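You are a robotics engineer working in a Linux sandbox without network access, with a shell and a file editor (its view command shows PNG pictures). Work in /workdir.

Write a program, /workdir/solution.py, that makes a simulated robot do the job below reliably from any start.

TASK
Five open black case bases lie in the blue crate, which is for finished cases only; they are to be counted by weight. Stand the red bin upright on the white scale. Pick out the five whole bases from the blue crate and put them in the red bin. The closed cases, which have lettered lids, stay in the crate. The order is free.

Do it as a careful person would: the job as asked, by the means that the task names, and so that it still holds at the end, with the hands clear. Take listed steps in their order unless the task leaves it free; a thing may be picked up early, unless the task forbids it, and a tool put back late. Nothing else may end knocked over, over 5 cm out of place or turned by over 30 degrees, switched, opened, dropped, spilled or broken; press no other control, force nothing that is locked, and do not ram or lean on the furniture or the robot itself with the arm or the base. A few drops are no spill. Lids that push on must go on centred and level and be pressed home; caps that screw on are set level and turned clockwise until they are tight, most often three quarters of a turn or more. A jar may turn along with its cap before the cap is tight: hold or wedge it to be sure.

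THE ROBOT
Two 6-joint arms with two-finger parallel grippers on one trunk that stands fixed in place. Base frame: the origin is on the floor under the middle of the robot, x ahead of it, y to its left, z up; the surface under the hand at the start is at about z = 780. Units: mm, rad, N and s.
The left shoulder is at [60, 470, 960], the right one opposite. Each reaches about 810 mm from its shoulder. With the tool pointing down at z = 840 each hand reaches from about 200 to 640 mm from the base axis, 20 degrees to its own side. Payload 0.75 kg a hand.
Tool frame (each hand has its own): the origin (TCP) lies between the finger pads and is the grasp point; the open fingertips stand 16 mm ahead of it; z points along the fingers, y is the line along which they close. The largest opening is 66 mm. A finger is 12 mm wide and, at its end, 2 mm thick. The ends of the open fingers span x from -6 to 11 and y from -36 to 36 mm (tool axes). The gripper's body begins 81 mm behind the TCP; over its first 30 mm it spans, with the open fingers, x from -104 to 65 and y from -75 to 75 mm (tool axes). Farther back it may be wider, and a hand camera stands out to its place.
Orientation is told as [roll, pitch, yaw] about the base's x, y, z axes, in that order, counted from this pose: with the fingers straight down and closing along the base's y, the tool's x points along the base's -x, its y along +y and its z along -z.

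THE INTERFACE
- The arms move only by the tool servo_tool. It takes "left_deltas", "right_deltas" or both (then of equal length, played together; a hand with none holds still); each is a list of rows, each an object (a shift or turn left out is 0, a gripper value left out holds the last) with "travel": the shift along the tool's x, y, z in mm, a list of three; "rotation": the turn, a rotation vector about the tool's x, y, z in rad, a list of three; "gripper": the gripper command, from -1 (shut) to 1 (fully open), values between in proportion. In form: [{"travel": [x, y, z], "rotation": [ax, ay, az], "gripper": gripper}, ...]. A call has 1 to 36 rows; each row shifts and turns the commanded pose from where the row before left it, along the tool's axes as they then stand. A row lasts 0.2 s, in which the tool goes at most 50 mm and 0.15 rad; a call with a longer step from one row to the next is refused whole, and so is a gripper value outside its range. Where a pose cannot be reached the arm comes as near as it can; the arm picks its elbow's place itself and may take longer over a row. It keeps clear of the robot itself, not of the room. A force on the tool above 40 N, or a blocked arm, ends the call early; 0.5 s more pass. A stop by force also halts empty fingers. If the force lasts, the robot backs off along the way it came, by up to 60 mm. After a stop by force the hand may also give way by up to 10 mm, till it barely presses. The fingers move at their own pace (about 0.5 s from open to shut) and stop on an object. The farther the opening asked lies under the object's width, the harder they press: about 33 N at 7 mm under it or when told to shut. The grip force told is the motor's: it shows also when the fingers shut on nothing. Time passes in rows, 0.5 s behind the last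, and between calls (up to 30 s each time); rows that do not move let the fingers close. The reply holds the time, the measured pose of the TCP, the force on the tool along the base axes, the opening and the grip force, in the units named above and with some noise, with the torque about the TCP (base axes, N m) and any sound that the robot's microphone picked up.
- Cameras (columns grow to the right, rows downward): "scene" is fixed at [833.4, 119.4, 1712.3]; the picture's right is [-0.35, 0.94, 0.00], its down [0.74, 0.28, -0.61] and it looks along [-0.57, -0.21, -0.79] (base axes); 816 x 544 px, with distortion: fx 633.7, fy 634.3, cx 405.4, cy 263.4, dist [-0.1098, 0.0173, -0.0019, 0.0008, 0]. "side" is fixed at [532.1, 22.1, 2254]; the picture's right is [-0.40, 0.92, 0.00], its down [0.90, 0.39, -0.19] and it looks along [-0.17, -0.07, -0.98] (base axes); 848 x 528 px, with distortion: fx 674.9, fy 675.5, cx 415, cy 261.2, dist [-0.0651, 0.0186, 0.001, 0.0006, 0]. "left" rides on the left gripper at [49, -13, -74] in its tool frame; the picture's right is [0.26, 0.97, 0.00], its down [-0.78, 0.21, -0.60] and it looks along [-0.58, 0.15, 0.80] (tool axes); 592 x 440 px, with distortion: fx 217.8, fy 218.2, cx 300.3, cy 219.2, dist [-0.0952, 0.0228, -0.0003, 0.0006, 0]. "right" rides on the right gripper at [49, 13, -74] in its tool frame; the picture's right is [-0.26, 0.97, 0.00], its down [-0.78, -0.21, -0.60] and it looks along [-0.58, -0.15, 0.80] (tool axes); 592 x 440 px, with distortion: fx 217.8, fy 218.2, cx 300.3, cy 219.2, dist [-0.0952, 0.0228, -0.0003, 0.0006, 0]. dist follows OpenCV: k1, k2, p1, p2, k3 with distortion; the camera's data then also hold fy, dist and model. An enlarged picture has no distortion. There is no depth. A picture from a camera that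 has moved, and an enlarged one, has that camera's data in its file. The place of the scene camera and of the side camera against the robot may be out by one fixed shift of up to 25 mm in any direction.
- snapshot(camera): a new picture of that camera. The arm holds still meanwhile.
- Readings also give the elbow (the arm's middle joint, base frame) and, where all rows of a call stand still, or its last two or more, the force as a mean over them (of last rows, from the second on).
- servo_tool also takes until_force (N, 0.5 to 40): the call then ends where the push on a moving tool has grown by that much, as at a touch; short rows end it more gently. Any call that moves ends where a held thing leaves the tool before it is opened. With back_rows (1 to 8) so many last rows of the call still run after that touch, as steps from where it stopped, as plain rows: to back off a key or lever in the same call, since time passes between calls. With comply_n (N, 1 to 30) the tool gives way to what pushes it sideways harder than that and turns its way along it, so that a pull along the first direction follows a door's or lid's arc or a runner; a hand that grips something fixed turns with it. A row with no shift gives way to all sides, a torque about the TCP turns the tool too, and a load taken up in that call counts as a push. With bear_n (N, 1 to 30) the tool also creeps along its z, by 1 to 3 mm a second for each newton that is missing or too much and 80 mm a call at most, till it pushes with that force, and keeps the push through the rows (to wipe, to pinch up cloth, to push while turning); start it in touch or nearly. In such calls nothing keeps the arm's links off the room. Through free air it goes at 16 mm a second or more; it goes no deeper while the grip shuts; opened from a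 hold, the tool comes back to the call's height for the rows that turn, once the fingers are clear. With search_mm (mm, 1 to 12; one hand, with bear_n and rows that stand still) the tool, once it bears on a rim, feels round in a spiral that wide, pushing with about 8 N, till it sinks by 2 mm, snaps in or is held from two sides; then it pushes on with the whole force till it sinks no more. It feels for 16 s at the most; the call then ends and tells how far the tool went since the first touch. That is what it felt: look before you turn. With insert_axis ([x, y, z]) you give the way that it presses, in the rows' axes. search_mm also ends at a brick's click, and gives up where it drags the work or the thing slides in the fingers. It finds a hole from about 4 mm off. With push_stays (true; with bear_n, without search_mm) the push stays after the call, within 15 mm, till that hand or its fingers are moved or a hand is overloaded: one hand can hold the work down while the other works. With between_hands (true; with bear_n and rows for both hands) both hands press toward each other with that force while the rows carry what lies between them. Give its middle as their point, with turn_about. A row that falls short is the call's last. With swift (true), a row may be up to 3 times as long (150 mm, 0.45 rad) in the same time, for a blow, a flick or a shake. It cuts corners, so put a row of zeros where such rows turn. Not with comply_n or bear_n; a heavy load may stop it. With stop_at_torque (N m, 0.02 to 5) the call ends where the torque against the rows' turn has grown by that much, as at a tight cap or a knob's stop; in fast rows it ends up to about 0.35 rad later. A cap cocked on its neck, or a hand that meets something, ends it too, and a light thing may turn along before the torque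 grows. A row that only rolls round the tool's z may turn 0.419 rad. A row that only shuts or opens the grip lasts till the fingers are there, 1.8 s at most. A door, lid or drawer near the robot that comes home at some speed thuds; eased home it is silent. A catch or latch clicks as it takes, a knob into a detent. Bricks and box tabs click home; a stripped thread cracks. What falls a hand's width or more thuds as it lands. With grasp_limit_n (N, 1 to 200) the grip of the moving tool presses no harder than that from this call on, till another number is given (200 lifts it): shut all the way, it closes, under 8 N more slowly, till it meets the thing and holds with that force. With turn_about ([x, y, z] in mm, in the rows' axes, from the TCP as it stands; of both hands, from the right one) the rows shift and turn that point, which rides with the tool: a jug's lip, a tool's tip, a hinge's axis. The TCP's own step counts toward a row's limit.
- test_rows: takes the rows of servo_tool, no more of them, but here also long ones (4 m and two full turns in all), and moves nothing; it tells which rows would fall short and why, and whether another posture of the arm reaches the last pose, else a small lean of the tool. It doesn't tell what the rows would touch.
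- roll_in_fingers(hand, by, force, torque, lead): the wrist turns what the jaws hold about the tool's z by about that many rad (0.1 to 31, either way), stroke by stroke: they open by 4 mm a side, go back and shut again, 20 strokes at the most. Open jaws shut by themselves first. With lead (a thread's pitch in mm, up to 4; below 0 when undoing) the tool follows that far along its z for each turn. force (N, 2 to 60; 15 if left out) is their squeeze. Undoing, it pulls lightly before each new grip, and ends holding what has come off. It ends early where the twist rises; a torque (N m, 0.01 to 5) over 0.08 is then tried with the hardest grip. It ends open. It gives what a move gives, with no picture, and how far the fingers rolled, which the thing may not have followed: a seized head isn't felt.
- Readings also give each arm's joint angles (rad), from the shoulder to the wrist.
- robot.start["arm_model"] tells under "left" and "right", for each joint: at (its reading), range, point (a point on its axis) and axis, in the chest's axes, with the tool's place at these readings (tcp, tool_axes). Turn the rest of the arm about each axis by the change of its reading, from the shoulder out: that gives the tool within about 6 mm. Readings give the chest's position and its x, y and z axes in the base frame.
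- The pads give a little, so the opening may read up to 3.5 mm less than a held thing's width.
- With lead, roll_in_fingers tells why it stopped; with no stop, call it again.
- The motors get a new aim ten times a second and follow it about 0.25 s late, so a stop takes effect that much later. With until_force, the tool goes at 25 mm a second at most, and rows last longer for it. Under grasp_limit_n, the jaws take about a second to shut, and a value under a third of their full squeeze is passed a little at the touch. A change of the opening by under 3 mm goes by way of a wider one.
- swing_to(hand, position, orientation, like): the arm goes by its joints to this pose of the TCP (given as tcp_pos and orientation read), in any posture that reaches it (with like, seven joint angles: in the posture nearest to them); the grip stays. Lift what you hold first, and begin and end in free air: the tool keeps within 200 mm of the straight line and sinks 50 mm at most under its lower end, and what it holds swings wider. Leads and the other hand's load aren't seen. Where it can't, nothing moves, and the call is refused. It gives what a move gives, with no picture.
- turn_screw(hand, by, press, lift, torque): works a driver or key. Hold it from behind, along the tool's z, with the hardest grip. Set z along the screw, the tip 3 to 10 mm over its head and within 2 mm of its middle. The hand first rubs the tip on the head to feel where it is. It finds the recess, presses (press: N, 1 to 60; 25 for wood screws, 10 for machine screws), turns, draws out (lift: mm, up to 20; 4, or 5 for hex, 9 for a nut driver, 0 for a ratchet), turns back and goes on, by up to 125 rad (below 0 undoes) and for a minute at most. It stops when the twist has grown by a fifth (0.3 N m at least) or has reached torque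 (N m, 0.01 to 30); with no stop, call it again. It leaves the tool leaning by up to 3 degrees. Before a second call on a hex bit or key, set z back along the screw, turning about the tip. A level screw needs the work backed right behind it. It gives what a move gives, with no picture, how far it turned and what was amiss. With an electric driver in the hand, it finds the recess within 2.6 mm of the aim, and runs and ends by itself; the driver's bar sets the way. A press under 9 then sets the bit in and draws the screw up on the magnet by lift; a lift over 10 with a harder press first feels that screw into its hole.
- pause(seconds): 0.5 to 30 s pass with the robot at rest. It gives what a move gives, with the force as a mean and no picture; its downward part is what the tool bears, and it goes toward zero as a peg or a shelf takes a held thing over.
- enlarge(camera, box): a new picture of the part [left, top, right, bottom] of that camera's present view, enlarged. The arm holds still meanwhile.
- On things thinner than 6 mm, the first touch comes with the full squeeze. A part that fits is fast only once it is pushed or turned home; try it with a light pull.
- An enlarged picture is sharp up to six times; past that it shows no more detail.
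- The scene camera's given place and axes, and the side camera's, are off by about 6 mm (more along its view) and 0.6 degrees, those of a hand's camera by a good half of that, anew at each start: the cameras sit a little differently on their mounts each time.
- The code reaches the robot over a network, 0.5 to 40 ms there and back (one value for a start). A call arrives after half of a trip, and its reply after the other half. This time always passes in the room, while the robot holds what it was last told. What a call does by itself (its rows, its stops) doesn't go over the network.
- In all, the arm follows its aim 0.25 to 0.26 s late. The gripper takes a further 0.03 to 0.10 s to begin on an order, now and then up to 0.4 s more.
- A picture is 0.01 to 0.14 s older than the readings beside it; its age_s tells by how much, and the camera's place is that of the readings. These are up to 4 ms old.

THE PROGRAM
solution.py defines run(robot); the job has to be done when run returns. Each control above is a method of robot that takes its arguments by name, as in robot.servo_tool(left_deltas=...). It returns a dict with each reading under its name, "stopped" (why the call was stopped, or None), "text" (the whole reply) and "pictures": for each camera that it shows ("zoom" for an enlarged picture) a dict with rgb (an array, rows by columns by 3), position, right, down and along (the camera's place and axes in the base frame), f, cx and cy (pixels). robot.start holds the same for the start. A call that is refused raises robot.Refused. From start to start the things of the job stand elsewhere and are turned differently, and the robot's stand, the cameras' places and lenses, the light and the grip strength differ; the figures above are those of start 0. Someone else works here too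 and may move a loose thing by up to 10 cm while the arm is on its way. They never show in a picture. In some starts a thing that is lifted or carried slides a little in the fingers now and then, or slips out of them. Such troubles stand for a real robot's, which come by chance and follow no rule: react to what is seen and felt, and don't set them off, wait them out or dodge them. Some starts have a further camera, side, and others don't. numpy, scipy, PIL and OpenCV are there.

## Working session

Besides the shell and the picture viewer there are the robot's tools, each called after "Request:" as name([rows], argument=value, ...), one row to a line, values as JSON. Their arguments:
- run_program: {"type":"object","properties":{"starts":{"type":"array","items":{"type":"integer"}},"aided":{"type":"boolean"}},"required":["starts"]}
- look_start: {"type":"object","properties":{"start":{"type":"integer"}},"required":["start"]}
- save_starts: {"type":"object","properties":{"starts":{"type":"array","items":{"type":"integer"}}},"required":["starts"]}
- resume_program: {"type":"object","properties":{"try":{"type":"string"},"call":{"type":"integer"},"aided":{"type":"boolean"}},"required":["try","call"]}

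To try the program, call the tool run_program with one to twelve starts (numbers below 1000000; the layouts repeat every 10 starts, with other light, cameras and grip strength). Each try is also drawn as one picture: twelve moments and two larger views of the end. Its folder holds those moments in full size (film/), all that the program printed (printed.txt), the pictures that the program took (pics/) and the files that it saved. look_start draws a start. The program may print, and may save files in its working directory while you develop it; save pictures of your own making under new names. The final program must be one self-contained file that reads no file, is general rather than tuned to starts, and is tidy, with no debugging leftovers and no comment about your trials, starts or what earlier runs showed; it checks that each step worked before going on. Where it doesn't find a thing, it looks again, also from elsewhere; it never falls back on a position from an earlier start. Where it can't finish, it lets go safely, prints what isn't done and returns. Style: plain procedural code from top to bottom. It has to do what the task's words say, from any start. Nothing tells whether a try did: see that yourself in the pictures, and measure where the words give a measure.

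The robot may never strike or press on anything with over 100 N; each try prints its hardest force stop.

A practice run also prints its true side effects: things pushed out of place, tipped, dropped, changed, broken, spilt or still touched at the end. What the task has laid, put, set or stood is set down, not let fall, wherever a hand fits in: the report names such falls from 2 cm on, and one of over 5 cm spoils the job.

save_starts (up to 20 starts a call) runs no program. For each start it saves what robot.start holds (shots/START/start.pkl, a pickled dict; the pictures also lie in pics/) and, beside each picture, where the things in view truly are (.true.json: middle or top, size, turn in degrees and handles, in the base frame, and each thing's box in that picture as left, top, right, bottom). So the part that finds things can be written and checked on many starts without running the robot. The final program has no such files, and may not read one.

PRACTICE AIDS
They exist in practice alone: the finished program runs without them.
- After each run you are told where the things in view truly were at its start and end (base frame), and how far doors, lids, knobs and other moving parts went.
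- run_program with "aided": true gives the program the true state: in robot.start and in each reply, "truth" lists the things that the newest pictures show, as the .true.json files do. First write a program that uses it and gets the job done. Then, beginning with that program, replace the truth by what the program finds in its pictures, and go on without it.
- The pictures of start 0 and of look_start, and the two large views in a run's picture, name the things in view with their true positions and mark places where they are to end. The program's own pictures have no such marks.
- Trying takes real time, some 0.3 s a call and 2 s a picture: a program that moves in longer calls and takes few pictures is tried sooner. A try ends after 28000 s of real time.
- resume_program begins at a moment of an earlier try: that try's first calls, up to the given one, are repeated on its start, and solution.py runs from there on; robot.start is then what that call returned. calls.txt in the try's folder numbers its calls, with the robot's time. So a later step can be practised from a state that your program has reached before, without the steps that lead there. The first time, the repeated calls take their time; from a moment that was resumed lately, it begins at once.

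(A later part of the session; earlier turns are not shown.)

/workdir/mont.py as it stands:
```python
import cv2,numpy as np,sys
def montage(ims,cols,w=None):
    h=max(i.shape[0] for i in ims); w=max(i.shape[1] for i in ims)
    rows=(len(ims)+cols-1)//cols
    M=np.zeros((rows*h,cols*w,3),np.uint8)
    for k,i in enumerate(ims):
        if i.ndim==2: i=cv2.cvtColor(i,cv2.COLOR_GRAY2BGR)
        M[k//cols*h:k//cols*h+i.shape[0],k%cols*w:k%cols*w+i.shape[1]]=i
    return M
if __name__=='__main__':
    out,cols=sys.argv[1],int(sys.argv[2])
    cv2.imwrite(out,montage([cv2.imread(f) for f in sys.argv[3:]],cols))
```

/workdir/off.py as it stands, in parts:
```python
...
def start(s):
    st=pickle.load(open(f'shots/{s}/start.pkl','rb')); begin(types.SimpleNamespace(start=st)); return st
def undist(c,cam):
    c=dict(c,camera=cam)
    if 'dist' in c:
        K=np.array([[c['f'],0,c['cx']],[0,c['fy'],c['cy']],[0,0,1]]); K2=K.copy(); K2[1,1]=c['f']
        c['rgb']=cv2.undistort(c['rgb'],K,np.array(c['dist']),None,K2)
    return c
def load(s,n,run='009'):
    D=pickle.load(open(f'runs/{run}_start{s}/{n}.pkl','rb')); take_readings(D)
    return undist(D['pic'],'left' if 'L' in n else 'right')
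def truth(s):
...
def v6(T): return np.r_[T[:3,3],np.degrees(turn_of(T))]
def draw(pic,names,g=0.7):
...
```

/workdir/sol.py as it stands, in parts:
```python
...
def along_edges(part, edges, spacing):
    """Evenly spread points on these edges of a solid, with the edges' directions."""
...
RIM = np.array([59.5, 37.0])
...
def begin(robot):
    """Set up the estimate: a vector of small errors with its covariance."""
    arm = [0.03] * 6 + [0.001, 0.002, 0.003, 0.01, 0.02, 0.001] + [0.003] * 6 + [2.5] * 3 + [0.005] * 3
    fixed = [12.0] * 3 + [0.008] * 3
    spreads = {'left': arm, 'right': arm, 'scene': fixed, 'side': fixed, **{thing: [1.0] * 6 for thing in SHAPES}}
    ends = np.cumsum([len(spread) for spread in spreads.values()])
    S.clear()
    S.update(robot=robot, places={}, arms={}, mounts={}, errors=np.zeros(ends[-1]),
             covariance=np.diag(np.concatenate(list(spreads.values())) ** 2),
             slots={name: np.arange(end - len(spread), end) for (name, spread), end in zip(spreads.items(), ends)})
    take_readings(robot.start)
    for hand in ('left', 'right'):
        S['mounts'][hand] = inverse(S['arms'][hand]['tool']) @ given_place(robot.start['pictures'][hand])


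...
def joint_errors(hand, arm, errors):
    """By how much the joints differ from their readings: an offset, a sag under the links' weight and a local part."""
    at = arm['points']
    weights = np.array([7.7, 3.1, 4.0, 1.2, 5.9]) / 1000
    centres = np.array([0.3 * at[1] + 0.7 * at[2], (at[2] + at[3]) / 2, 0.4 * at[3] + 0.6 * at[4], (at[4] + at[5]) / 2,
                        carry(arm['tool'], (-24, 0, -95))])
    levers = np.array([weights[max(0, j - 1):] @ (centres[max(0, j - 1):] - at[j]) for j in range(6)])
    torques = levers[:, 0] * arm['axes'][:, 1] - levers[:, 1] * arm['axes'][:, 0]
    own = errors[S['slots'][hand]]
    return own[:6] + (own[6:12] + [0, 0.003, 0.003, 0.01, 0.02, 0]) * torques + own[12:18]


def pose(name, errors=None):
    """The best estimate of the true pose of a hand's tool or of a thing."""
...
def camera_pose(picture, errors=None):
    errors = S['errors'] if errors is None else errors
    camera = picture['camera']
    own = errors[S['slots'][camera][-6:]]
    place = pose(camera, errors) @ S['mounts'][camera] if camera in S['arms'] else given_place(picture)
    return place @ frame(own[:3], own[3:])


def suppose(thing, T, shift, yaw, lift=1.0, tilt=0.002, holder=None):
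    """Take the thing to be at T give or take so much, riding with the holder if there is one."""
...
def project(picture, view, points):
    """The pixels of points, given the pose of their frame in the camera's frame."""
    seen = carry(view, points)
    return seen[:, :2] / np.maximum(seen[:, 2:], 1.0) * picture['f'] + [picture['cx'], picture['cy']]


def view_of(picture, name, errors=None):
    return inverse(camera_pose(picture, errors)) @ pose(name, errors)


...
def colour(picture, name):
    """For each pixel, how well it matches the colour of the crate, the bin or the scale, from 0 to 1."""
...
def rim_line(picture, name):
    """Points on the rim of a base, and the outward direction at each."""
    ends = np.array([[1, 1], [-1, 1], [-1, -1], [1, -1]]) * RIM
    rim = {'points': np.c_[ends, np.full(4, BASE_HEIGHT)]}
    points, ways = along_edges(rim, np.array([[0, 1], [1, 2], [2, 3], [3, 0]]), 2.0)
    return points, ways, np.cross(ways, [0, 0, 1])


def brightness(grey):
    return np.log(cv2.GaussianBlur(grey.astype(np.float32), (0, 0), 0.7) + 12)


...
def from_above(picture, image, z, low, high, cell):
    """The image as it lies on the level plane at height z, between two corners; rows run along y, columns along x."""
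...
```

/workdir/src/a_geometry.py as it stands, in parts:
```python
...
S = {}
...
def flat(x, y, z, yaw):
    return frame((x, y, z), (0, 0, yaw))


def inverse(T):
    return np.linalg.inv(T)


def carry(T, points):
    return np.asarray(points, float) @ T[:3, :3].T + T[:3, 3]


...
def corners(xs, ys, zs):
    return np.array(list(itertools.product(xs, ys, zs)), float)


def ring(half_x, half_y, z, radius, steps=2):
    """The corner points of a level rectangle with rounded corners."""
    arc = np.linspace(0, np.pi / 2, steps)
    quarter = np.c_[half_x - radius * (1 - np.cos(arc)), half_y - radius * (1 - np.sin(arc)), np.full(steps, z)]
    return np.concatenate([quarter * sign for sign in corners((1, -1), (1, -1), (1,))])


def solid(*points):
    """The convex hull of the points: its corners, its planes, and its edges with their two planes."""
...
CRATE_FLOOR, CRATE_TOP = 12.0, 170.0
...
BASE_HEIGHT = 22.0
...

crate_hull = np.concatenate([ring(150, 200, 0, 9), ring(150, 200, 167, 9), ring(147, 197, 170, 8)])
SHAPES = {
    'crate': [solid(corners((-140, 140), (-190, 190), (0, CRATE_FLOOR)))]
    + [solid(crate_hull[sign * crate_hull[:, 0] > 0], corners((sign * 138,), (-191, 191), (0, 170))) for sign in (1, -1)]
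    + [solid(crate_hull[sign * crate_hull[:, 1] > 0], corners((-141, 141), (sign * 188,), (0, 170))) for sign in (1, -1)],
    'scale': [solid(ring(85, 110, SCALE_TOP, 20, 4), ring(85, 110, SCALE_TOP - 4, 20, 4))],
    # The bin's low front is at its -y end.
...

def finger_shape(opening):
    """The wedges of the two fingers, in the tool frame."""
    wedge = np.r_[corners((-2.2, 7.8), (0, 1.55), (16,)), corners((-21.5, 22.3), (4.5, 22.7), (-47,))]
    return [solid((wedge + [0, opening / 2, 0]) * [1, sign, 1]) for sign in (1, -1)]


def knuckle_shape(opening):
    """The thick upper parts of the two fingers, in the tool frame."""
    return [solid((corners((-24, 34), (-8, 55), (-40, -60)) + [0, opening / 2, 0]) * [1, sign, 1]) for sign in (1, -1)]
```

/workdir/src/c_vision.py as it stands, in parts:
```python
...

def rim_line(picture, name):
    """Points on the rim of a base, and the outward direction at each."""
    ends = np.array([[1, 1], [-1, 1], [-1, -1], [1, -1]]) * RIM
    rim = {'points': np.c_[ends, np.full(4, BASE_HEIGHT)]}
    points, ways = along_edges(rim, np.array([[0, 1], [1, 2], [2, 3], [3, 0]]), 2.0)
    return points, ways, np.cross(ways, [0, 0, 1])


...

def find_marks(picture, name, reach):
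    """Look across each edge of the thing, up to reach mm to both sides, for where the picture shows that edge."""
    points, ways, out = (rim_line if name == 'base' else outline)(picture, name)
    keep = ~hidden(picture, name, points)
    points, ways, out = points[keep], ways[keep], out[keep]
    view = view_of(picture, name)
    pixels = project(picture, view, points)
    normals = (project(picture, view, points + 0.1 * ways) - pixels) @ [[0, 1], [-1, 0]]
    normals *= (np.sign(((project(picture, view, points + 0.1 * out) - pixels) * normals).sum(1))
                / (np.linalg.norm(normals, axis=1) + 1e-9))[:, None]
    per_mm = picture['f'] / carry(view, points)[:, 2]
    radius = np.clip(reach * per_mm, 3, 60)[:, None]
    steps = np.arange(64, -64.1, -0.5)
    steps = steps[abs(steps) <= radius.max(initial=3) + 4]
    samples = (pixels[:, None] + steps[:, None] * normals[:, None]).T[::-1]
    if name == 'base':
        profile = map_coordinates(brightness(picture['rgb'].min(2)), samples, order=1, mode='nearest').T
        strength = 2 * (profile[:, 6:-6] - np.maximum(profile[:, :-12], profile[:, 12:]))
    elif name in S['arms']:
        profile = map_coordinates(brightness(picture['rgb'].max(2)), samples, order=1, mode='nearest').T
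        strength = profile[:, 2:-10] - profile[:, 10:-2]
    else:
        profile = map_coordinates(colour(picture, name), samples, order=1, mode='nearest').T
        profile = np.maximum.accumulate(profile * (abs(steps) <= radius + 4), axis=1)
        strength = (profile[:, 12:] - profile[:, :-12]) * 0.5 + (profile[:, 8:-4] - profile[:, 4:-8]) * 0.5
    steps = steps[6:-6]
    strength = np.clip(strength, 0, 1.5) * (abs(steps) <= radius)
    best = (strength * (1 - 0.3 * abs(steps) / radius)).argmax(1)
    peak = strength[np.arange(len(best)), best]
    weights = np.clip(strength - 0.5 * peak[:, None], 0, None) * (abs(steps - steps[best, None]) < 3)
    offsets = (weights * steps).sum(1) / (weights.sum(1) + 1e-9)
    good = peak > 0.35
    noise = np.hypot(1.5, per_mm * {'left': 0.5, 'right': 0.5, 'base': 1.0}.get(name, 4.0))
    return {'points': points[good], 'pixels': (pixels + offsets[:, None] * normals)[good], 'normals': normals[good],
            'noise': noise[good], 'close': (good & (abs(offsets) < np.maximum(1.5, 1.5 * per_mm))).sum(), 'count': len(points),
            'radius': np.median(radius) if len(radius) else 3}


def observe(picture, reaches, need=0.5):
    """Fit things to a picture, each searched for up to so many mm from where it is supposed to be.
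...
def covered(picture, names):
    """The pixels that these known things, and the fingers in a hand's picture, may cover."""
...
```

View /workdir/v/a.png

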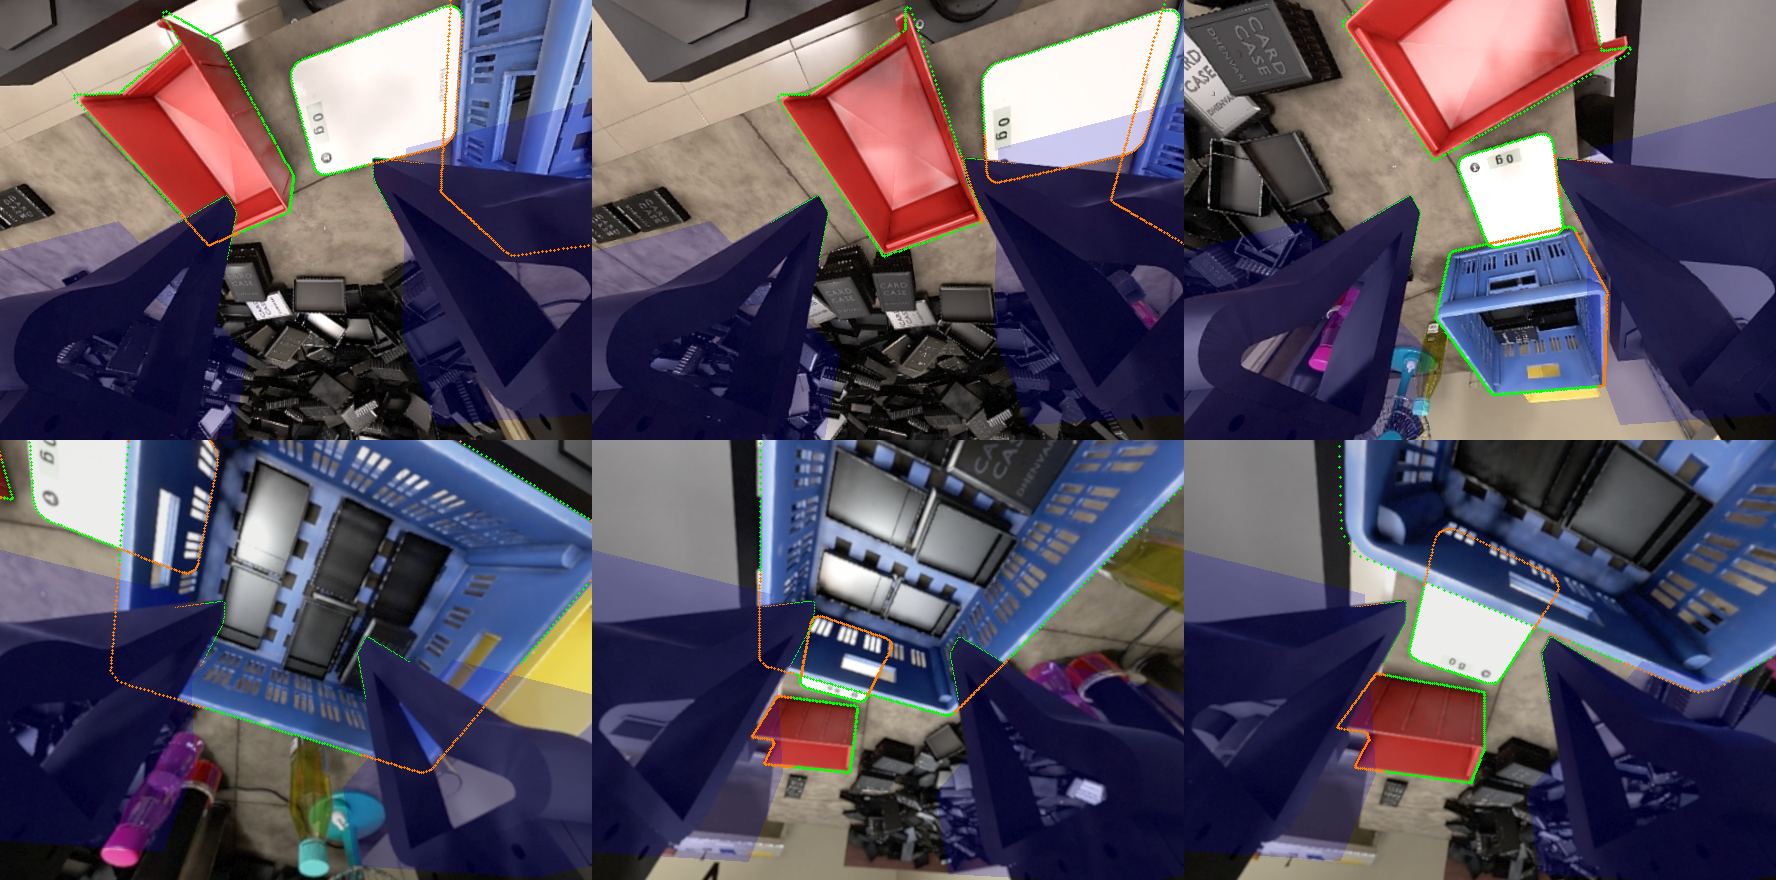

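```bash
cd /workdir && sed -i 's/corners((-24, 34), (-8, 55), (-40, -60))/corners((-24, 26), (2, 55), (-42, -60))/' src/a_geometry.py && sed -i "s/{'left': 0.5, 'right': 0.5, 'base': 1.0}/{'left': 0.2, 'right': 0.2, 'base': 1.0}/" src/c_vision.py && sed -i 's/\[2.5\] \* 3 + \[0.005\] \* 3/[3.0, 3.0, 5.0] + [0.005] * 3/' src/b_model.py && cat src/[a-z]_*.py > sol.py
cat > t4.py <<'E'
from off import *
import sys
names='cx cy cz cch ccr cbx cby sx sy sr sz bfx bfy bfyb bwx bwy bwz btx bty btyb btz bti'.split()
g0=np.array([150,200,170,3,9,150,200,85,110,20,18,70,111,111,71,113,70,74.5,117,117,125,70.])
def verts(g):
    cx,cy,cz,ch,cr,cbx,cby,sx,sy,sr,sz,fx,fy,fyb,wx,wy,wz,tx,ty,tyb,tz,ti=g
    hull=np.concatenate([ring(cbx,cby,0,cr),ring(cx,cy,cz-ch,cr),ring(cx-ch,cy-ch,cz,cr-1)])
    c=np.concatenate
    return {'crate':[corners((-140,140),(-190,190),(0,12))]+[c([hull[s*hull[:,0]>0],corners((s*135,),(-185,185),(0,cz))]) for s in(1,-1)]+[c([hull[s*hull[:,1]>0],corners((-135,135),(s*185,),(0,cz))]) for s in(1,-1)],
     'scale':[c([ring(sx,sy,sz,sr,4),ring(sx,sy,sz-4,sr,4)])],
     'bin':[c([corners((-fx,fx),(-fy,fyb),(0,)),corners((-wx,wx),(-wy,fyb),(wz,))]),c([corners((-fx,fx),(fyb-3,fyb),(0,)),corners((-tx,tx),(tyb-5,tyb),(tz,))])]+[c([corners((s*(fx-4),s*fx),(-fy,fyb),(0,)),corners((s*ti,s*tx),(-ty,tyb),(tz,))]) for s in(1,-1)]}
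def setshape(g):
    for k,v in verts(g).items(): sol.SHAPES[k]=[solid(p) for p in v]
def basis(g,name,P):
    # weights of the vertices for each point
    V=np.concatenate(verts(g)[name]); E=[];o=0
    for p in sol.SHAPES[name]: E.append(p['edges'][:,:2]+o); o+=len(p['points'])
    E=np.concatenate(E); a,b=V[E[:,0]],V[E[:,1]]; t=np.clip(((P[:,None]-a)*(b-a)).sum(2)/((b-a)**2).sum(1),0,1)
    k=np.linalg.norm(a+t[...,None]*(b-a)-P[:,None],axis=2).argmin(1); t=t[np.arange(len(P)),k]
    W=np.zeros((len(P),len(V))); W[np.arange(len(P)),E[k,0]]=1-t; W[np.arange(len(P)),E[k,1]]=t; return W
g=g0.copy()
for it in range(2):
    setshape(g); Hs=np.eye(len(g))/25.; bs=(g0-g)/25.; rep=[]
    for s in (0,2,4,7,13,19):
        st=start(s); tr=truth(s); C0=S['covariance'].copy()
        for th in ('crate','scale','bin'): suppose(th,tr[th],0.4,0.002 if th!='bin' else 0.008,0.2,0.001)
        C0=S['covariance'].copy(); rows=[]
        for n in ('scene','side','FRz0','FLz0','FLz1','SR0','SR1','SR2','FR0','SL0','SL1','SL2','SL3','FL0'):
            pic=undist(st['pictures'][n],n) if n[0]=='s' else load(s,n); h=pic['camera']
            ok=observe(pic,{h:8} if 'z' in n else {'crate':35,'scale':35,'bin':35},0.3)
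            if not ok: continue
            M={k:find_marks(pic,k,4 if k!=h else 1) for k in ok}
            def mis(e,gg=None):
                return np.concatenate([((project(pic,view_of(pic,k,e),m['points'] if gg is None or k==h else m['W']@np.concatenate(verts(gg)[k]))-m['pixels'])*m['normals']).sum(1)/m['noise'] for k,m in M.items()])
            for k,m in M.items():
                if k!=h: m['W']=basis(g,k,m['points'])
            e=S['errors']; r=mis(e); Jx=np.zeros((len(r),len(e)))
            for i in np.concatenate([S['slots'][k] for k in {h,*ok}]): Jx[:,i]=(mis(e+1e-5*(np.arange(len(e))==i))-r)/1e-5
            Jg=np.array([(mis(e,g+1e-3*np.eye(len(g))[i])-mis(e,g))/1e-3 for i in range(len(g))]).T
            w=1/np.sqrt(1+(r/0.5)**2); loc=S['slots'][h][12:18] if h in S['arms'] else np.array([],int)
            Jl=Jx[:,loc].copy(); b=(Jx@e-r); Jx[:,loc]=0
            A=np.c_[Jg,Jx,b]*w[:,None]; Jl*=w[:,None]
            rows.append(A.T@A-(A.T@Jl@np.linalg.solve(Jl.T@Jl+np.eye(len(loc))/0.003**2,Jl.T@A) if len(loc) else 0))
        N=sum(rows); n=len(g); Hx=N[n:-1,n:-1]+np.linalg.inv(C0)
        Hs+=N[:n,:n]-N[:n,n:-1]@np.linalg.solve(Hx,N[n:-1,:n]); bs+=N[:n,-1]-N[:n,n:-1]@np.linalg.solve(Hx,N[n:-1,-1])
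        if it: print(s,S['errors'][18:21].round(1),S['errors'][42:45].round(1),S['errors'][6:12].round(3),S['errors'][30:36].round(3))
    g=g+np.linalg.solve(Hs,bs); sd=np.sqrt(np.diag(np.linalg.inv(Hs)))
    print(' '.join(f'{a}={b:.1f}({c:.1f})' for a,b,c in zip(names,g,sd)))
E
time python3 t4.py
```

```text
cx=151.3(0.2) cy=200.6(0.2) cz=167.1(0.8) cch=-0.4(0.7) ccr=9.3(0.4) cbx=149.5(0.2) cby=199.2(0.3) sx=84.3(0.1) sy=108.9(0.2) sr=18.6(0.5) sz=17.2(0.3) bfx=70.9(0.2) bfy=111.1(0.5) bfyb=112.4(0.3) bwx=70.4(2.5) bwy=116.0(0.6) bwz=69.4(0.6) btx=74.9(0.1) bty=118.1(0.6) btyb=117.0(0.3) btz=127.1(0.3) bti=68.0(0.4)
0 [ 2.7  4.4 -7.1] [ 0.6 -3.7  0.7] [ 0.   -0.   -0.   -0.01 -0.02 -0.  ] [ 0. -0. -0. -0. -0. -0.]
2 [ 1.5  1.7 -8.5] [ 0.1 -0.3  1.8] [ 0.   -0.    0.   -0.02 -0.03 -0.  ] [ 0. -0. -0. -0. -0. -0.]
4 [-3.3  1.  -2.7] [-1.6  3.6  0. ] [ 0.    0.    0.   -0.01 -0.02 -0.  ] [ 0. -0. -0. -0. -0.  0.]
7 [1.  0.1 3.7] [ 1.   2.1 -1.8] [ 0.   -0.   -0.   -0.   -0.02 -0.  ] [ 0. -0. -0. -0.  0.  0.]
13 [0.7 4.2 2.8] [ 0.6  5.  -2.1] [ 0.   -0.    0.   -0.   -0.01 -0.  ] [ 0. -0. -0. -0.  0.  0.]
19 [ 1.9 -2.2  8.2] [0.2 0.2 4.7] [ 0.   -0.   -0.   -0.   -0.01 -0.  ] [ 0. -0. -0. -0. -0. -0.]
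cx=152.4(0.6) cy=201.5(0.6) cz=167.4(0.5) cch=0.7(0.6) ccr=9.3(0.3) cbx=149.0(0.2) cby=198.4(0.3) sx=84.2(0.1) sy=108.7(0.2) sr=18.3(0.6) sz=17.0(0.3) bfx=71.0(0.2) bfy=111.0(0.5) bfyb=112.9(0.3) bwx=68.7(1.9) bwy=117.0(0.5) bwz=68.9(0.6) btx=75.0(0.1) bty=117.7(0.5) btyb=116.9(0.3) btz=127.4(0.3) bti=66.1(0.4)
real	3m49.416s
user	5m55.025s
sys	0m2.912s
```

```bash
cd /workdir && python3 - <<'E'
p='src/a_geometry.py'; s=open(p).read()
i=s.index("crate_hull = "); j=s.index("def finger_shape")
s=s[:i]+'''CRATE_HULL = np.r_[ring(149, 198.5, 0, 9), ring(151.3, 200.7, 168, 9)]
SHAPES = {
    'crate': [solid(corners((-140, 140), (-190, 190), (0, CRATE_FLOOR)))]
    + [solid(CRATE_HULL[sign * CRATE_HULL[:, 0] > 0], corners((sign * 138,), (-189, 189), (0, 168))) for sign in (1, -1)]
    + [solid(CRATE_HULL[sign * CRATE_HULL[:, 1] > 0], corners((-139, 139), (sign * 188,), (0, 168))) for sign in (1, -1)],
    'scale': [solid(ring(84.3, 108.9, 17.2, 18.5, 4), ring(84.3, 108.9, 13, 18.5, 4))],
    # The bin's low front is at its -y end.
    'bin': [solid(corners((-71, 71), (-111, 112.5), (0,)), corners((-69, 69), (-116.5, 112.5), (69,))),
            solid(corners((-71, 71), (109.5, 112.5), (0,)), corners((-75, 75), (112, 117), (127,)))]
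    + [solid(corners((sign * 67, sign * 71), (-111, 112.5), (0,)), corners((sign * 67, sign * 75), (-117.7, 117), (127,)))
       for sign in (1, -1)],
    'base': [solid(corners((-62.5, 62.5), (-40, 40), (0,)), corners((-60, 60), (-37.5, 37.5), (BASE_HEIGHT,)))],
}


'''+s[j:]
open(p,'w').write(s)
p='src/b_model.py'; s=open(p).read()
s=s.replace("[0, 0.003, 0.003, 0.01, 0.02, 0]","[0, 0.003, 0.003, 0, 0, 0]").replace("[0.001, 0.002, 0.003, 0.01, 0.02, 0.001]","[0.001, 0.002, 0.003, 0.01, 0.015, 0.001]")
open(p,'w').write(s)
E
cat > src/d_bases.py <<'E'
def lettered(picture):
    """Whether the middle of the supposed base shows the fine pattern of a lid's letters instead of a smooth floor."""
    grid = corners(np.arange(-30, 30.1, 0.75), np.arange(-21, 21.1, 0.75), (2,))
    pixels = project(picture, view_of(picture, 'base'), grid)
    patch = map_coordinates(brightness(picture['rgb'].mean(2)), pixels.T[::-1], order=1, mode='nearest').reshape(81, -1)
    patch = cv2.GaussianBlur(patch, (0, 0), 0.8)
    return (abs(patch - cv2.GaussianBlur(patch, (0, 0), 4)) > 0.04).mean()


def fit_base(picture, T, reach, tilt, holder=None):
    """The pose of a base whose rim lies near that of T, with the share of its rim that was found; or None."""
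    saved = {'errors': S['errors'].copy(), 'covariance': S['covariance'].copy(), 'places': dict(S['places'])}
    suppose('base', T, reach, 0.1, reach, tilt, holder)
    found = None
    if observe(picture, {'base': reach}, 0.65):
        marks = find_marks(picture, 'base', 2)
        found = (pose('base'), marks['close'] / len(rim_line(picture, 'base')[0]), marks['close'] / marks['count'], lettered(picture))
    S.update(saved)
    return found


def rim_guesses(picture, levels, centre, half, count):
    """The level poses near the centre whose rims lie best on the picture's thin bright lines."""
    cell, size = 1.5, 104
    bright = brightness(picture['rgb'].min(2))
    lines = np.clip(cv2.morphologyEx(bright, cv2.MORPH_TOPHAT, np.ones((5, 5))) * 4 - 0.3, 0, 1)
    lines *= cv2.erode(colour(picture, 'crate'), np.ones((3, 3))) < 0.5
    lines = cv2.GaussianBlur(cv2.dilate(lines, np.ones((3, 3))), (0, 0), 1.5)
    lines -= cv2.blur(lines, (25, 25))
    low = np.array(centre) - half - size * cell / 2
    rim = rim_line(picture, 'base')[0]
    guesses = []
    for z in levels:
        evidence = from_above(picture, lines, z + BASE_HEIGHT, low, 2 * np.array(centre) - low, cell)
        scores, yaws = [], np.arange(-np.pi / 2, np.pi / 2, np.pi / 60)
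        for yaw in yaws:
            template = np.zeros((size, size), np.float32)
            template[tuple(np.int32(carry(flat(0, 0, 0, yaw), rim)[:, 1::-1] / cell + size / 2 + 0.5).T)] = 1
            scores.append(cv2.matchTemplate(evidence, template / template.sum(), cv2.TM_CCORR))
        best = np.max(scores, axis=0)
        for row, column in np.argwhere((best == cv2.dilate(best, np.ones((15, 15)))) & (best > 0.15)):
            yaw = yaws[np.argmax([score[row, column] for score in scores])]
            guesses.append((best[row, column], flat(*(low + (np.array([column, row]) + size / 2) * cell), z, yaw)))
    guesses.sort(key=lambda guess: -guess[0])
    return guesses[:count]


E
cat src/[a-z]_*.py > sol.py
cat > t5.py <<'E'
from off import *
import time,os,sys
ims=[]
for s in map(int,sys.argv[1:]):
    st=start(s); tr=truth(s); pic=undist(st['pictures']['scene'],'scene')
    for th in ('crate','scale','bin'): suppose(th,tr[th],1,0.005)
    for n in ('FLz0','SL2','SL3','SL0','SL1'):
        pic=load(s,n); h=pic['camera']
        ok=observe(pic,{h:8} if 'z' in n else {'crate':45})
        if n not in('SL0','SL1'): continue
        for j in range(4):
            if (n,j) not in(('SL0',0),('SL0',1),('SL1',2),('SL1',3)): continue
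            pic=load(s,f'{n}z{j}'); t=time.time()
            G=rim_guesses(pic,792+np.arange(0,55,12.5),pose('crate')[:2,3],np.array([100,150]),8); t=time.time()-t
            im=draw(pic,[]); got=[]
            for sc,T in G:
                f=fit_base(pic,T,5,0.1)
                if f:
                    b=min(tr['bases'],key=lambda b:np.linalg.norm(b[:2,3]-f[0][:2,3])); d=v6(inverse(inverse(tr['crate'])@b)@inverse(pose('crate'))@f[0])
                    if not any(np.linalg.norm(f[0][:3,3]-g)<2 for g in got): print(s,n,j,f'{sc:.2f}',(b[:2,3]-tr['crate'][:2,3]),d.round(1),np.round(f[1:],2))
                    got.append(f[0][:3,3])
                for u in project(pic,inverse(camera_pose(pic))@(f[0] if f else T),rim_line(pic,'')[0]): cv2.circle(im,(int(round(u[0])),int(round(u[1]))),0,(0,255,0) if f else (0,0,255),-1)
            ims.append(im)
cv2.imwrite('v/a.png',montage(ims[:6],3))
E
time python3 t5.py 2 13 7
```

```text
2 SL0 0 0.54 [-70.   9.] [-1.9 -3.   0.4  0.1  2.1  0.1] [0.87 0.99 0.2 ]
2 SL0 0 0.38 [ -65. -110.] [-2.2 -2.8 -0.5  3.1  2.2 -0.4] [0.8  0.8  0.02]
2 SL0 0 0.25 [ -65. -110.] [ 3.7  3.  17.7 13.7  2.1 -0.7] [0.71 0.71 0.02]
2 SL0 1 0.31 [66. 11.] [ 0.3 -4.7 -3.1 -0.1  1.7 -0.7] [0.63 0.99 0.02]
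2 SL0 1 0.29 [66. 11.] [-20.9  -2.6  -6.7   2.7   2.5  -0.5] [0.68 0.85 0.09]
2 SL0 1 0.29 [66. 11.] [ 1.5 -3.4 -6.3  1.7  0.1 -0.8] [0.64 0.98 0.02]
2 SL0 1 0.26 [66. 11.] [-22.   -3.7  -3.5   1.7   4.   -0.5] [0.67 0.85 0.1 ]
2 SL0 1 0.25 [ -65. -110.] [ 20.6  19.5   0.1  -1.4   0.3 -89.9] [0.44 0.77 0.41]
2 SL0 1 0.21 [66. 11.] [33.2 -5.9 -1.5 -1.9  0.8 -0.8] [0.38 0.65 0.41]
2 SL1 2 0.58 [-68. 108.] [-2.5 -1.1  0.6  0.5  1.   0.7] [0.99 0.99 0.01]
2 SL1 2 0.34 [-68. 108.] [ 9.   2.5  4.2 13.3  1.4  0.5] [0.68 0.68 0.14]
2 SL1 3 0.27 [-68. 108.] [-2.1 -0.8 -0.4  0.4  0.1  0.5] [0.48 1.   0.01]
2 SL1 3 0.22 [-68. 108.] [ 9.4 -0.8 -0.4  0.2 -0.1  0.4] [0.44 0.82 0.14]
2 SL1 3 0.21 [-68. 108.] [ 19.1 -25.5  11.1  -0.5   0.  -89.5] [0.36 0.66 0.54]
2 SL1 3 0.21 [-68. 108.] [ 20.7 -23.2  -1.2  -0.6  -0.1 -89.5] [0.38 0.68 0.52]
13 SL0 0 0.43 [ -65. -110.] [ 2.8 -3.1  2.  -7.5  0.4 -0.7] [0.89 0.89 0.2 ]
13 SL0 0 0.26 [  65. -110.] [-4.9 -3.7  2.3 -3.2 -4.9 -1.9] [0.62 0.81 0.02]
13 SL0 1 0.34 [ -65. -110.] [ 3.  -3.   1.6 -7.1  0.  -0.8] [0.66 0.87 0.18]
13 SL0 1 0.27 [  65. -110.] [-4.9 -3.6  2.3 -2.9 -4.8 -1.9] [0.62 0.8  0.03]
13 SL0 1 0.25 [66. 11.] [-21.4  -3.   -1.8  -1.3  -1.7  -1.9] [0.56 0.8  0.15]
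13 SL0 1 0.23 [66. 11.] [-12.6   0.6  -8.8   2.    4.    0.2] [0.58 0.78 0.04]
13 SL1 2 0.57 [-68. 108.] [ 0.4  0.4 -3.2  0.3  0.4  0.3] [0.98 0.98 0.02]
13 SL1 2 0.27 [-70.   9.] [ 0.5  0.2 -2.5  1.4 -0.5  0.4] [0.61 0.72 0.02]
13 SL1 3 0.24 [66. 11.] [ 1.  -0.7 -1.3 -0.5  1.8 -0.5] [0.46 0.76 0.32]
13 SL1 3 0.20 [66. 11.] [-6.1  0.9 12.  -0.4  1.8 -0.5] [0.49 0.88 0.31]
13 SL1 3 0.20 [66. 11.] [  5.5  -1.3 -11.3   0.5  -3.4   0.1] [0.45 0.72 0.32]
7 SL0 0 0.45 [-70.   9.] [-1.8  0.3 -2.2 -0.3  1.5  0.7] [0.91 0.91 0.3 ]
7 SL0 0 0.35 [ -65. -110.] [-1.   0.1 -1.7  1.7  1.2  0.2] [0.83 0.86 0.02]
7 SL0 0 0.33 [-70.   9.] [20.  -1.6  2.1 -4.3  3.6  1.5] [0.68 0.68 0.39]
7 SL0 1 0.34 [66. 11.] [-20.9   1.7  -6.8   1.5   1.9   0.1] [0.73 0.93 0.15]
7 SL0 1 0.33 [66. 11.] [ 0.2  0.3 -3.3 -0.5  0.8 -0.1] [0.79 0.92 0.01]
7 SL0 1 0.28 [66. 11.] [ 1.3  1.1 -5.8  0.3 -0.1 -0.2] [0.79 0.92 0.01]
7 SL0 1 0.22 [66. 11.] [-22.2   1.   -3.5   0.8   3.4   0.2] [0.73 0.93 0.15]
7 SL0 1 0.21 [66. 11.] [-38.1  -3.9  31.   -3.   -6.7  -1.2] [0.51 0.77 0.35]
7 SL1 2 0.53 [-68. 108.] [-0.9 -0.2 -2.6  0.4  0.5  0.7] [0.98 0.98 0.12]
7 SL1 2 0.37 [-68. 108.] [11.   0.5 -3.5  2.6  0.4  0.7] [0.75 0.75 0.25]
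7 SL1 2 0.36 [-68. 108.] [-22.8  -0.8  -2.   -0.5   0.2   0.7] [0.59 0.79 0.33]
7 SL1 3 0.20 [66. 11.] [-6.7  1.1 12.  -0.4  1.7  0. ] [0.45 0.76 0.27]
7 SL1 3 0.20 [66. 11.] [ 0.3 -0.5 -0.9 -0.8  2.   0. ] [0.53 0.89 0.27]
7 SL1 3 0.18 [66. 11.] [  4.7  -0.8 -10.8   0.8  -2.5   0.5] [0.56 0.92 0.26]
real	0m50.250s
user	0m58.177s
sys	0m0.413s
```

View /workdir/v/a.png

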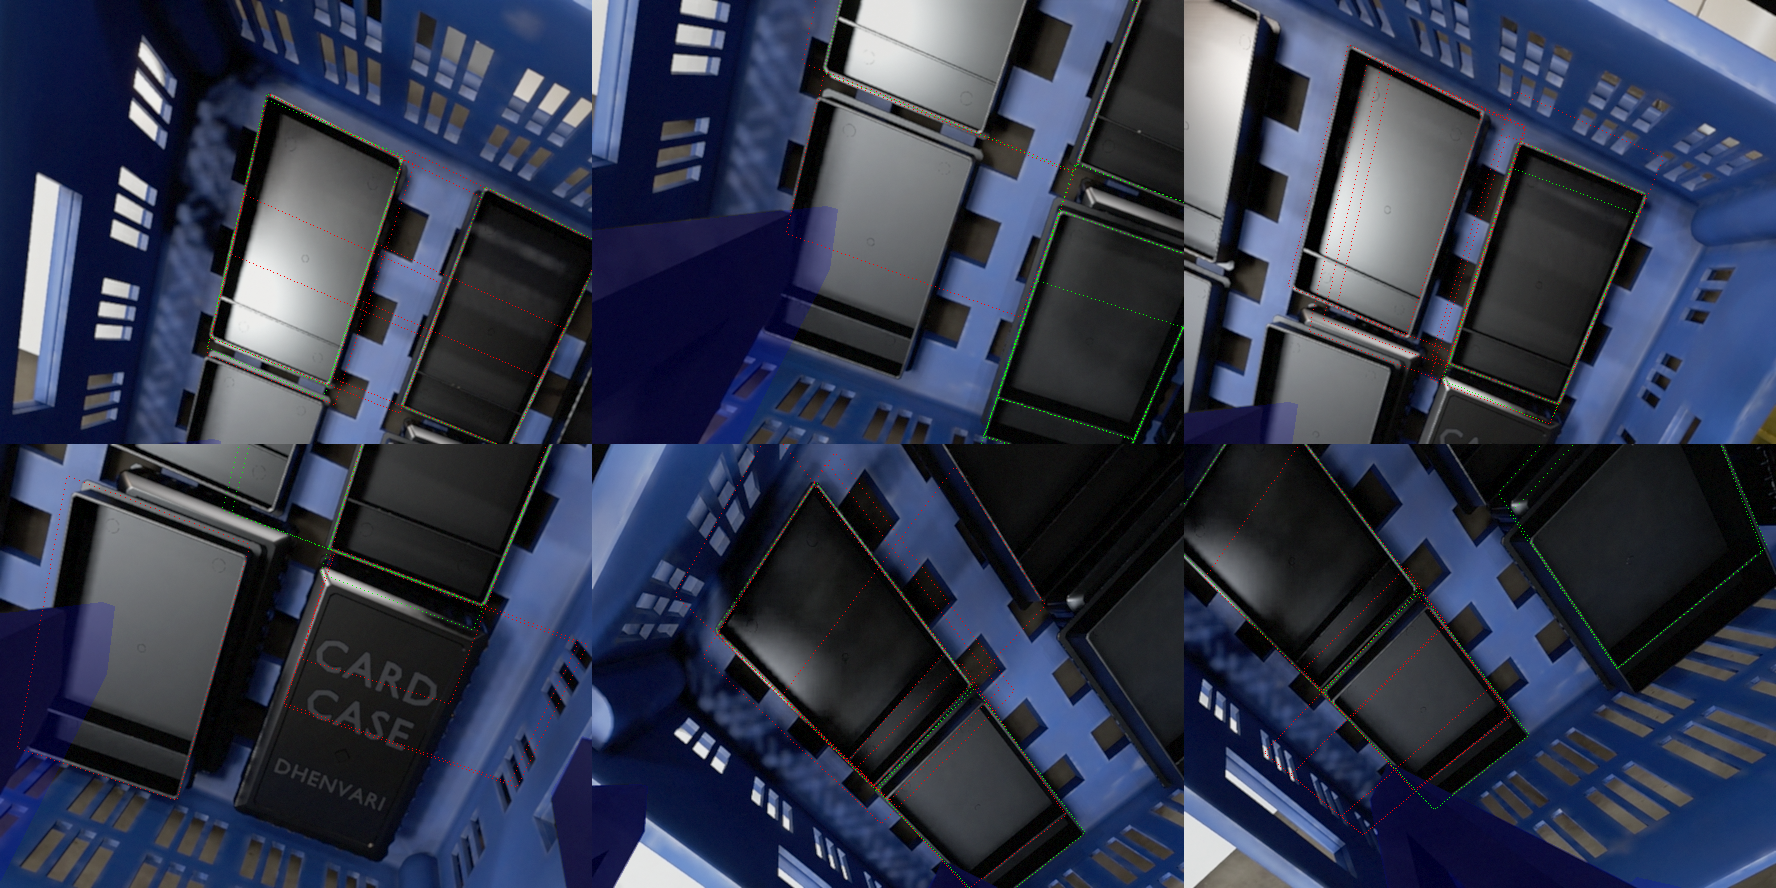

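```bash
cd /workdir && python3 - <<'E'
p='src/c_vision.py'; s=open(p).read()
i=s.index("def rim_line"); j=s.index("def find_marks")
s=s[:i]+'''def rim_points():
    """Points along the middle of a base's rim, and the rim's direction at each."""
    ends = np.c_[np.array([[1, 1], [-1, 1], [-1, -1], [1, -1]]) * RIM, np.full(4, BASE_HEIGHT)]
    return along_edges({'points': ends}, np.array([[0, 1], [1, 2], [2, 3], [3, 0]]), 2.0)


def rim_line(picture, name):
    """Points on the upper edges of the wall faces that a picture shows of a base, and the direction away from the face."""
    points, ways = rim_points()
    sight = points - inverse(view_of(picture, name))[:3, 3]
    across = np.cross(ways, [0, 0, 1])
    slant = (across * sight).sum(1) / np.linalg.norm(sight, axis=1)
    away = across * np.sign(slant)[:, None]
    keep = abs(slant) > 0.05
    return (points - 0.7 * away)[keep], ways[keep], away[keep]


def brightness(picture):
    return np.log(cv2.GaussianBlur(picture['rgb'].mean(2, dtype=np.float32), (0, 0), 0.7) + 10)


'''+s[j:]
i=s.index("    if name == 'base':\n        profile"); j=s.index("    else:\n        profile = map_coordinates(colour")
s=s[:i]+'''    if name == 'base' or name in S['arms']:
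        profile = map_coordinates(brightness(picture), samples, order=1, mode='nearest').T
        strength = (profile[:, 3:-9] - profile[:, 9:-3]) * 1.5
'''+s[j:]
open(p,'w').write(s)
p='src/d_bases.py'; s=open(p).read()
i=s.index("    patch = map_coordinates"); j=s.index("def fit_base")
s=s[:i]+'''    patch = map_coordinates(brightness(picture), pixels.T[::-1], order=1, mode='nearest').reshape(81, -1)
    return np.percentile(abs(cv2.Sobel(cv2.GaussianBlur(patch, (0, 0), 1.5), -1, 1, 1))[4:-4, 4:-4], 65)


'''+s[j:]
s=s.replace("marks['close'] / len(rim_line(picture, 'base')[0])","marks['close'] / len(rim_points()[0])")
i=s.index("def rim_guesses")
s=s[:i]+'''def rim_guesses(picture, levels, centre, half, count):
    """The level poses near the centre whose rims lie best on edges that turn brighter away from the camera."""
    cell, size = 1.5, 104
    low = np.array(centre) - half - size * cell / 2
    eye = camera_pose(picture)[:2, 3]
    points, ways = rim_points()
    guesses = []
    for z in levels:
        plan, blue, seen = [from_above(picture, image, z + BASE_HEIGHT, low, 2 * np.array(centre) - low, cell / 2)
                            for image in (brightness(picture), colour(picture, 'crate'), ~covered(picture, []))]
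        slopes = np.dstack([cv2.Sobel(plan, -1, 1, 0), cv2.Sobel(plan, -1, 0, 1)]) * (cv2.erode(seen, np.ones((5, 5))) > 0.99)[..., None]
        sight = np.float32(low + np.indices(plan.shape)[::-1].transpose(1, 2, 0) * cell / 2 - eye)
        scores, yaws = [], np.arange(-np.pi / 2, np.pi / 2, np.pi / 60)
        for yaw in yaws:
            T = flat(0, 0, 0, yaw)
            cells = np.int32(carry(T, points)[:, 1::-1] / cell + size / 2 + 0.5)
            inside = cv2.fillConvexPoly(np.zeros((size, size), np.float32), cv2.convexHull(cells[:, ::-1].copy()), 1)
            score = -2 * cv2.matchTemplate(np.float32(blue[::2, ::2] > 0.7), inside / inside.sum(), cv2.TM_CCORR)
            for axis in (0, 1):
                across = np.float32(T[:2, axis])
                step = (slopes @ across) * np.sign(sight @ across) - abs(slopes @ np.float32(T[:2, 1 - axis]))
                template = np.zeros((size, size), np.float32)
                template[tuple(cells[ways[:, axis] == 0].T)] = 1 / len(points)
                evidence = cv2.GaussianBlur(cv2.dilate(np.clip(step - 0.2, 0, 1), np.ones((3, 3))), (0, 0), 1.2)
                score += cv2.matchTemplate(evidence[::2, ::2].copy(), template, cv2.TM_CCORR)
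            scores.append(score)
        best = np.max(scores, axis=0)
        for row, column in np.argwhere((best == cv2.dilate(best, np.ones((11, 11)))) & (best > 0.2)):
            yaw = yaws[np.argmax([score[row, column] for score in scores])]
            guesses.append((best[row, column], flat(*(low + (np.array([column, row]) + size / 2) * cell), z, yaw)))
    guesses.sort(key=lambda guess: -guess[0])
    return guesses[:count]


'''
open(p,'w').write(s)
E
cat src/[a-z]_*.py > sol.py
python3 - <<'E'
s=open('/workdir/t5.py').read()
s=s.replace("792+np.arange(0,55,12.5)","792+np.array([0,24,40])").replace("rim_line(pic,'')[0]","rim_points()[0]")
s=s.replace("min(tr['bases'],key","min(tr['bases']+[tr['crate']@flat(56,114,41,0)],key").replace("np.round(f[1:],2)","np.round(f[1:3],2),round(float(f[3]),3)").replace("if not any(np.linalg.norm(f[0][:3,3]-g)<2 for g in got)","if f[1]>0.6 and not any(np.linalg.norm(f[0][:3,3]-g)<3 for g in got)")
s=s.replace("(0,255,0) if f else","(0,255,0) if f and f[1]>.8 else")
open('/workdir/t5.py','w').write(s)
E
time python3 t5.py 2 13 7
```

```text
2 SL0 0 0.77 [ -65. -110.] [-2.  -2.9 -1.3 -0.   1.2  0.1] [0.68 0.99] 0.001
2 SL0 0 0.72 [-70.   9.] [-2.3 -3.  -1.6  0.4  2.9  0.1] [0.87 0.96] 0.004
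2 SL0 0 0.50 [-70.   9.] [  3.9 -10.5  20.1 -11.3   6.3   1.5] [0.76 0.92] 0.004
2 SL0 1 0.67 [  65. -110.] [-3.8 -2.9 -2.2  2.6 -1.1 -0.1] [0.69 0.92] 0.001
2 SL0 1 0.55 [66. 11.] [-11.5   4.4 -30.8   1.    2.9  -0.5] [0.76 0.93] 0.004
2 SL0 1 0.51 [66. 11.] [  2.9   2.8 -28.2  -2.1   1.5  -0.4] [0.62 0.85] 0.004
2 SL0 1 0.50 [66. 11.] [-0.5 -5.1 -2.8 -0.4  2.1 -0.9] [0.64 0.97] 0.004
2 SL0 1 0.49 [66. 11.] [-22.4  -3.9  -3.5   1.5   4.7  -0.6] [0.73 0.92] 0.005
2 SL1 2 0.83 [-68. 108.] [-2.7 -1.1 -1.3  1.3  1.5  0.7] [0.69 0.99] 0.003
2 SL1 2 0.80 [-70.   9.] [-1.9 -1.4 -1.6  0.3  1.1  0.8] [1. 1.] 0.001
2 SL1 2 0.75 [-68. 108.] [ 2.2 -5.7 23.6  0.3  2.2  0.8] [0.61 0.88] 0.003
2 SL1 2 0.63 [-70.   9.] [ 3.8  4.8 23.1 -3.7 -3.3  1.9] [0.66 0.96] 0.001
2 SL1 2 0.60 [-70.   9.] [ 8.  14.9 50.8 13.   4.7 -1. ] [0.73 0.73] 0.001
2 SL1 2 0.57 [-70.   9.] [-5.   8.3 28.1 14.8 -0.9  1.5] [0.8 0.8] 0.001
2 SL1 3 0.84 [ 56. 114.] [-0.4  1.  -1.7 -1.2 -1.6  0.7] [0.68 0.98] 0.041
2 SL1 3 0.68 [66. 11.] [ 0.1 -1.5 -3.9  0.4  0.9  0.1] [0.7  0.96] 0.001
2 SL1 3 0.66 [ 56. 114.] [ 12.7   7.2 -27.8  -0.6  -1.1   0.8] [0.63 0.92] 0.035
2 SL1 3 0.63 [ 56. 114.] [-11.    0.3  -1.4  -3.5   0.3   1. ] [0.73 0.73] 0.052
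13 SL0 0 0.68 [ -65. -110.] [ 2.5 -0.5 -4.3 -0.1  0.3 -0.9] [1. 1.] 0.008
13 SL0 0 0.62 [  65. -110.] [ 3.2 -1.7 -6.5  0.8  0.2 -0.7] [0.77 0.99] 0.003
13 SL0 0 0.58 [ -65. -110.] [-9.5 -7.3 32.6  1.6  5.4 -0.3] [0.71 0.71] 0.009
13 SL0 0 0.56 [  65. -110.] [-30.8  -4.    5.7  -0.9  -4.8  -1.7] [0.69 0.8 ] 0.003
13 SL0 0 0.55 [ -65. -110.] [-5.5  4.5 49.5  2.1  1.3 -0.7] [0.68 0.74] 0.009
13 SL0 0 0.54 [ -65. -110.] [-20.1   0.1  -4.4   0.5   1.4  -0.7] [0.69 0.89] 0.009
13 SL0 0 0.49 [ -65. -110.] [ 2.4 -6.4 29.7  3.2  9.7  0.3] [0.7 0.7] 0.009
13 SL0 1 0.61 [  65. -110.] [ 3.2 -1.6 -6.5  0.8  0.2 -0.7] [0.78 1.  ] 0.003
13 SL0 1 0.58 [66. 11.] [ 5.1 -2.3 -3.6  0.1  0.5 -1. ] [0.77 0.97] 0.005
13 SL0 1 0.55 [  65. -110.] [-30.6  -3.9   5.4  -1.   -5.   -1.7] [0.69 0.8 ] 0.003
13 SL0 1 0.54 [ -65. -110.] [ 2.8 -0.6 -4.4 -0.3  0.3 -1. ] [0.78 1.  ] 0.008
13 SL0 1 0.45 [  65. -110.] [-42.4  -8.2  29.5   1.6   6.    0. ] [0.7  0.82] 0.003
13 SL1 2 0.74 [-68. 108.] [ 6.   1.9 22.9  1.9  0.9  0.2] [0.81 0.81] 0.003
13 SL1 2 0.73 [-68. 108.] [ 0.1  0.2 -3.9  0.9  1.   0.3] [0.69 1.  ] 0.003
13 SL1 2 0.70 [-70.   9.] [ 8.7 -0.  -3.4 -0.4 -1.4  0.8] [0.76 0.8 ] 0.001
13 SL1 2 0.68 [-70.   9.] [ 0.1  0.1 -3.2  0.3  0.5  0.4] [0.86 1.  ] 0.001
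13 SL1 2 0.57 [-70.   9.] [-21.8   1.2  -0.5   2.3   1.3   0.3] [0.66 0.97] 0.001
13 SL1 2 0.55 [-68. 108.] [ 9.6 -1.6 38.1 -6.2 -0.9  1.4] [0.71 0.71] 0.003
13 SL1 3 0.82 [ 56. 114.] [ 1.6  1.8 -2.2 -1.2 -1.1  0.6] [0.66 0.96] 0.042
13 SL1 3 0.68 [ 56. 114.] [ 14.5   7.7 -27.5  -1.   -1.3   0.6] [0.66 0.96] 0.033
13 SL1 3 0.63 [ 56. 114.] [-8.5 -2.5 17.5 -1.5 -2.5  0.4] [0.64 0.93] 0.048
13 SL1 3 0.56 [ 56. 114.] [ -6.8   6.3 -26.6  -5.2   2.6   1.5] [0.72 0.72] 0.06
13 SL1 3 0.55 [66. 11.] [ 1.  -0.5 -1.9 -0.7  1.8 -0.4] [0.6  0.98] 0.003
7 SL0 0 0.76 [-70.   9.] [-2.1  0.3 -3.1 -0.   2.5  0.7] [0.99 0.99] 0.005
7 SL0 0 0.71 [-70.   9.] [19.5 -2.2  2.2 -4.9  3.7  1.4] [0.85 0.85] 0.004
7 SL0 0 0.69 [ -65. -110.] [-1.  -0.1 -2.  -0.2  1.   0.5] [0.66 0.99] 0.001
7 SL0 0 0.52 [-70.   9.] [ 4.  -7.3 19.3 -4.   5.1  1.7] [0.78 0.78] 0.005
7 SL0 1 0.62 [66. 11.] [ 0.   0.2 -3.  -0.1  1.  -0.3] [0.81 0.93] 0.004
7 SL0 1 0.57 [66. 11.] [ 14.    9.2 -29.9   0.2   1.4  -0. ] [0.68 0.76] 0.004
7 SL0 1 0.55 [66. 11.] [-11.8   8.9 -27.4  -1.3   3.4  -0.8] [0.73 0.92] 0.005
7 SL0 1 0.47 [66. 11.] [-6.3  1.9  8.7 -5.4  0.6 -2.4] [0.65 0.84] 0.004
7 SL0 1 0.43 [66. 11.] [-23.8   6.2   0.8  -0.5   6.6  -0.9] [0.64 0.91] 0.005
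7 SL1 2 0.72 [-68. 108.] [-1.2 -0.5 -3.4  0.8  1.1  0.7] [0.69 1.  ] 0.003
7 SL1 2 0.70 [-68. 108.] [ 6.   3.4 27.6  4.3 -5.  -0.1] [0.73 0.73] 0.003
7 SL1 2 0.51 [-70.   9.] [-0.5 -0.8 -2.6  0.1  0.7  0.9] [0.84 1.  ] 0.001
7 SL1 2 0.50 [-70.   9.] [ 8.2 -0.7 -2.7 -0.4 -1.7  1.5] [0.76 0.8 ] 0.001
7 SL1 2 0.50 [-70.   9.] [23.8  0.2 -0.4 -1.  -6.1  2.7] [0.73 0.73] 0.001
7 SL1 3 0.80 [ 56. 114.] [ 0.2  2.1 -2.4 -1.4 -0.9  1. ] [0.68 0.99] 0.043
7 SL1 3 0.70 [ 56. 114.] [ 12.9   7.9 -27.   -1.1  -0.6   1.1] [0.68 0.98] 0.035
7 SL1 3 0.61 [ 56. 114.] [ -8.1   6.2 -25.4  -5.6   2.1   1.9] [0.75 0.75] 0.059
real	1m8.061s
user	1m20.675s
sys	0m0.583s
```

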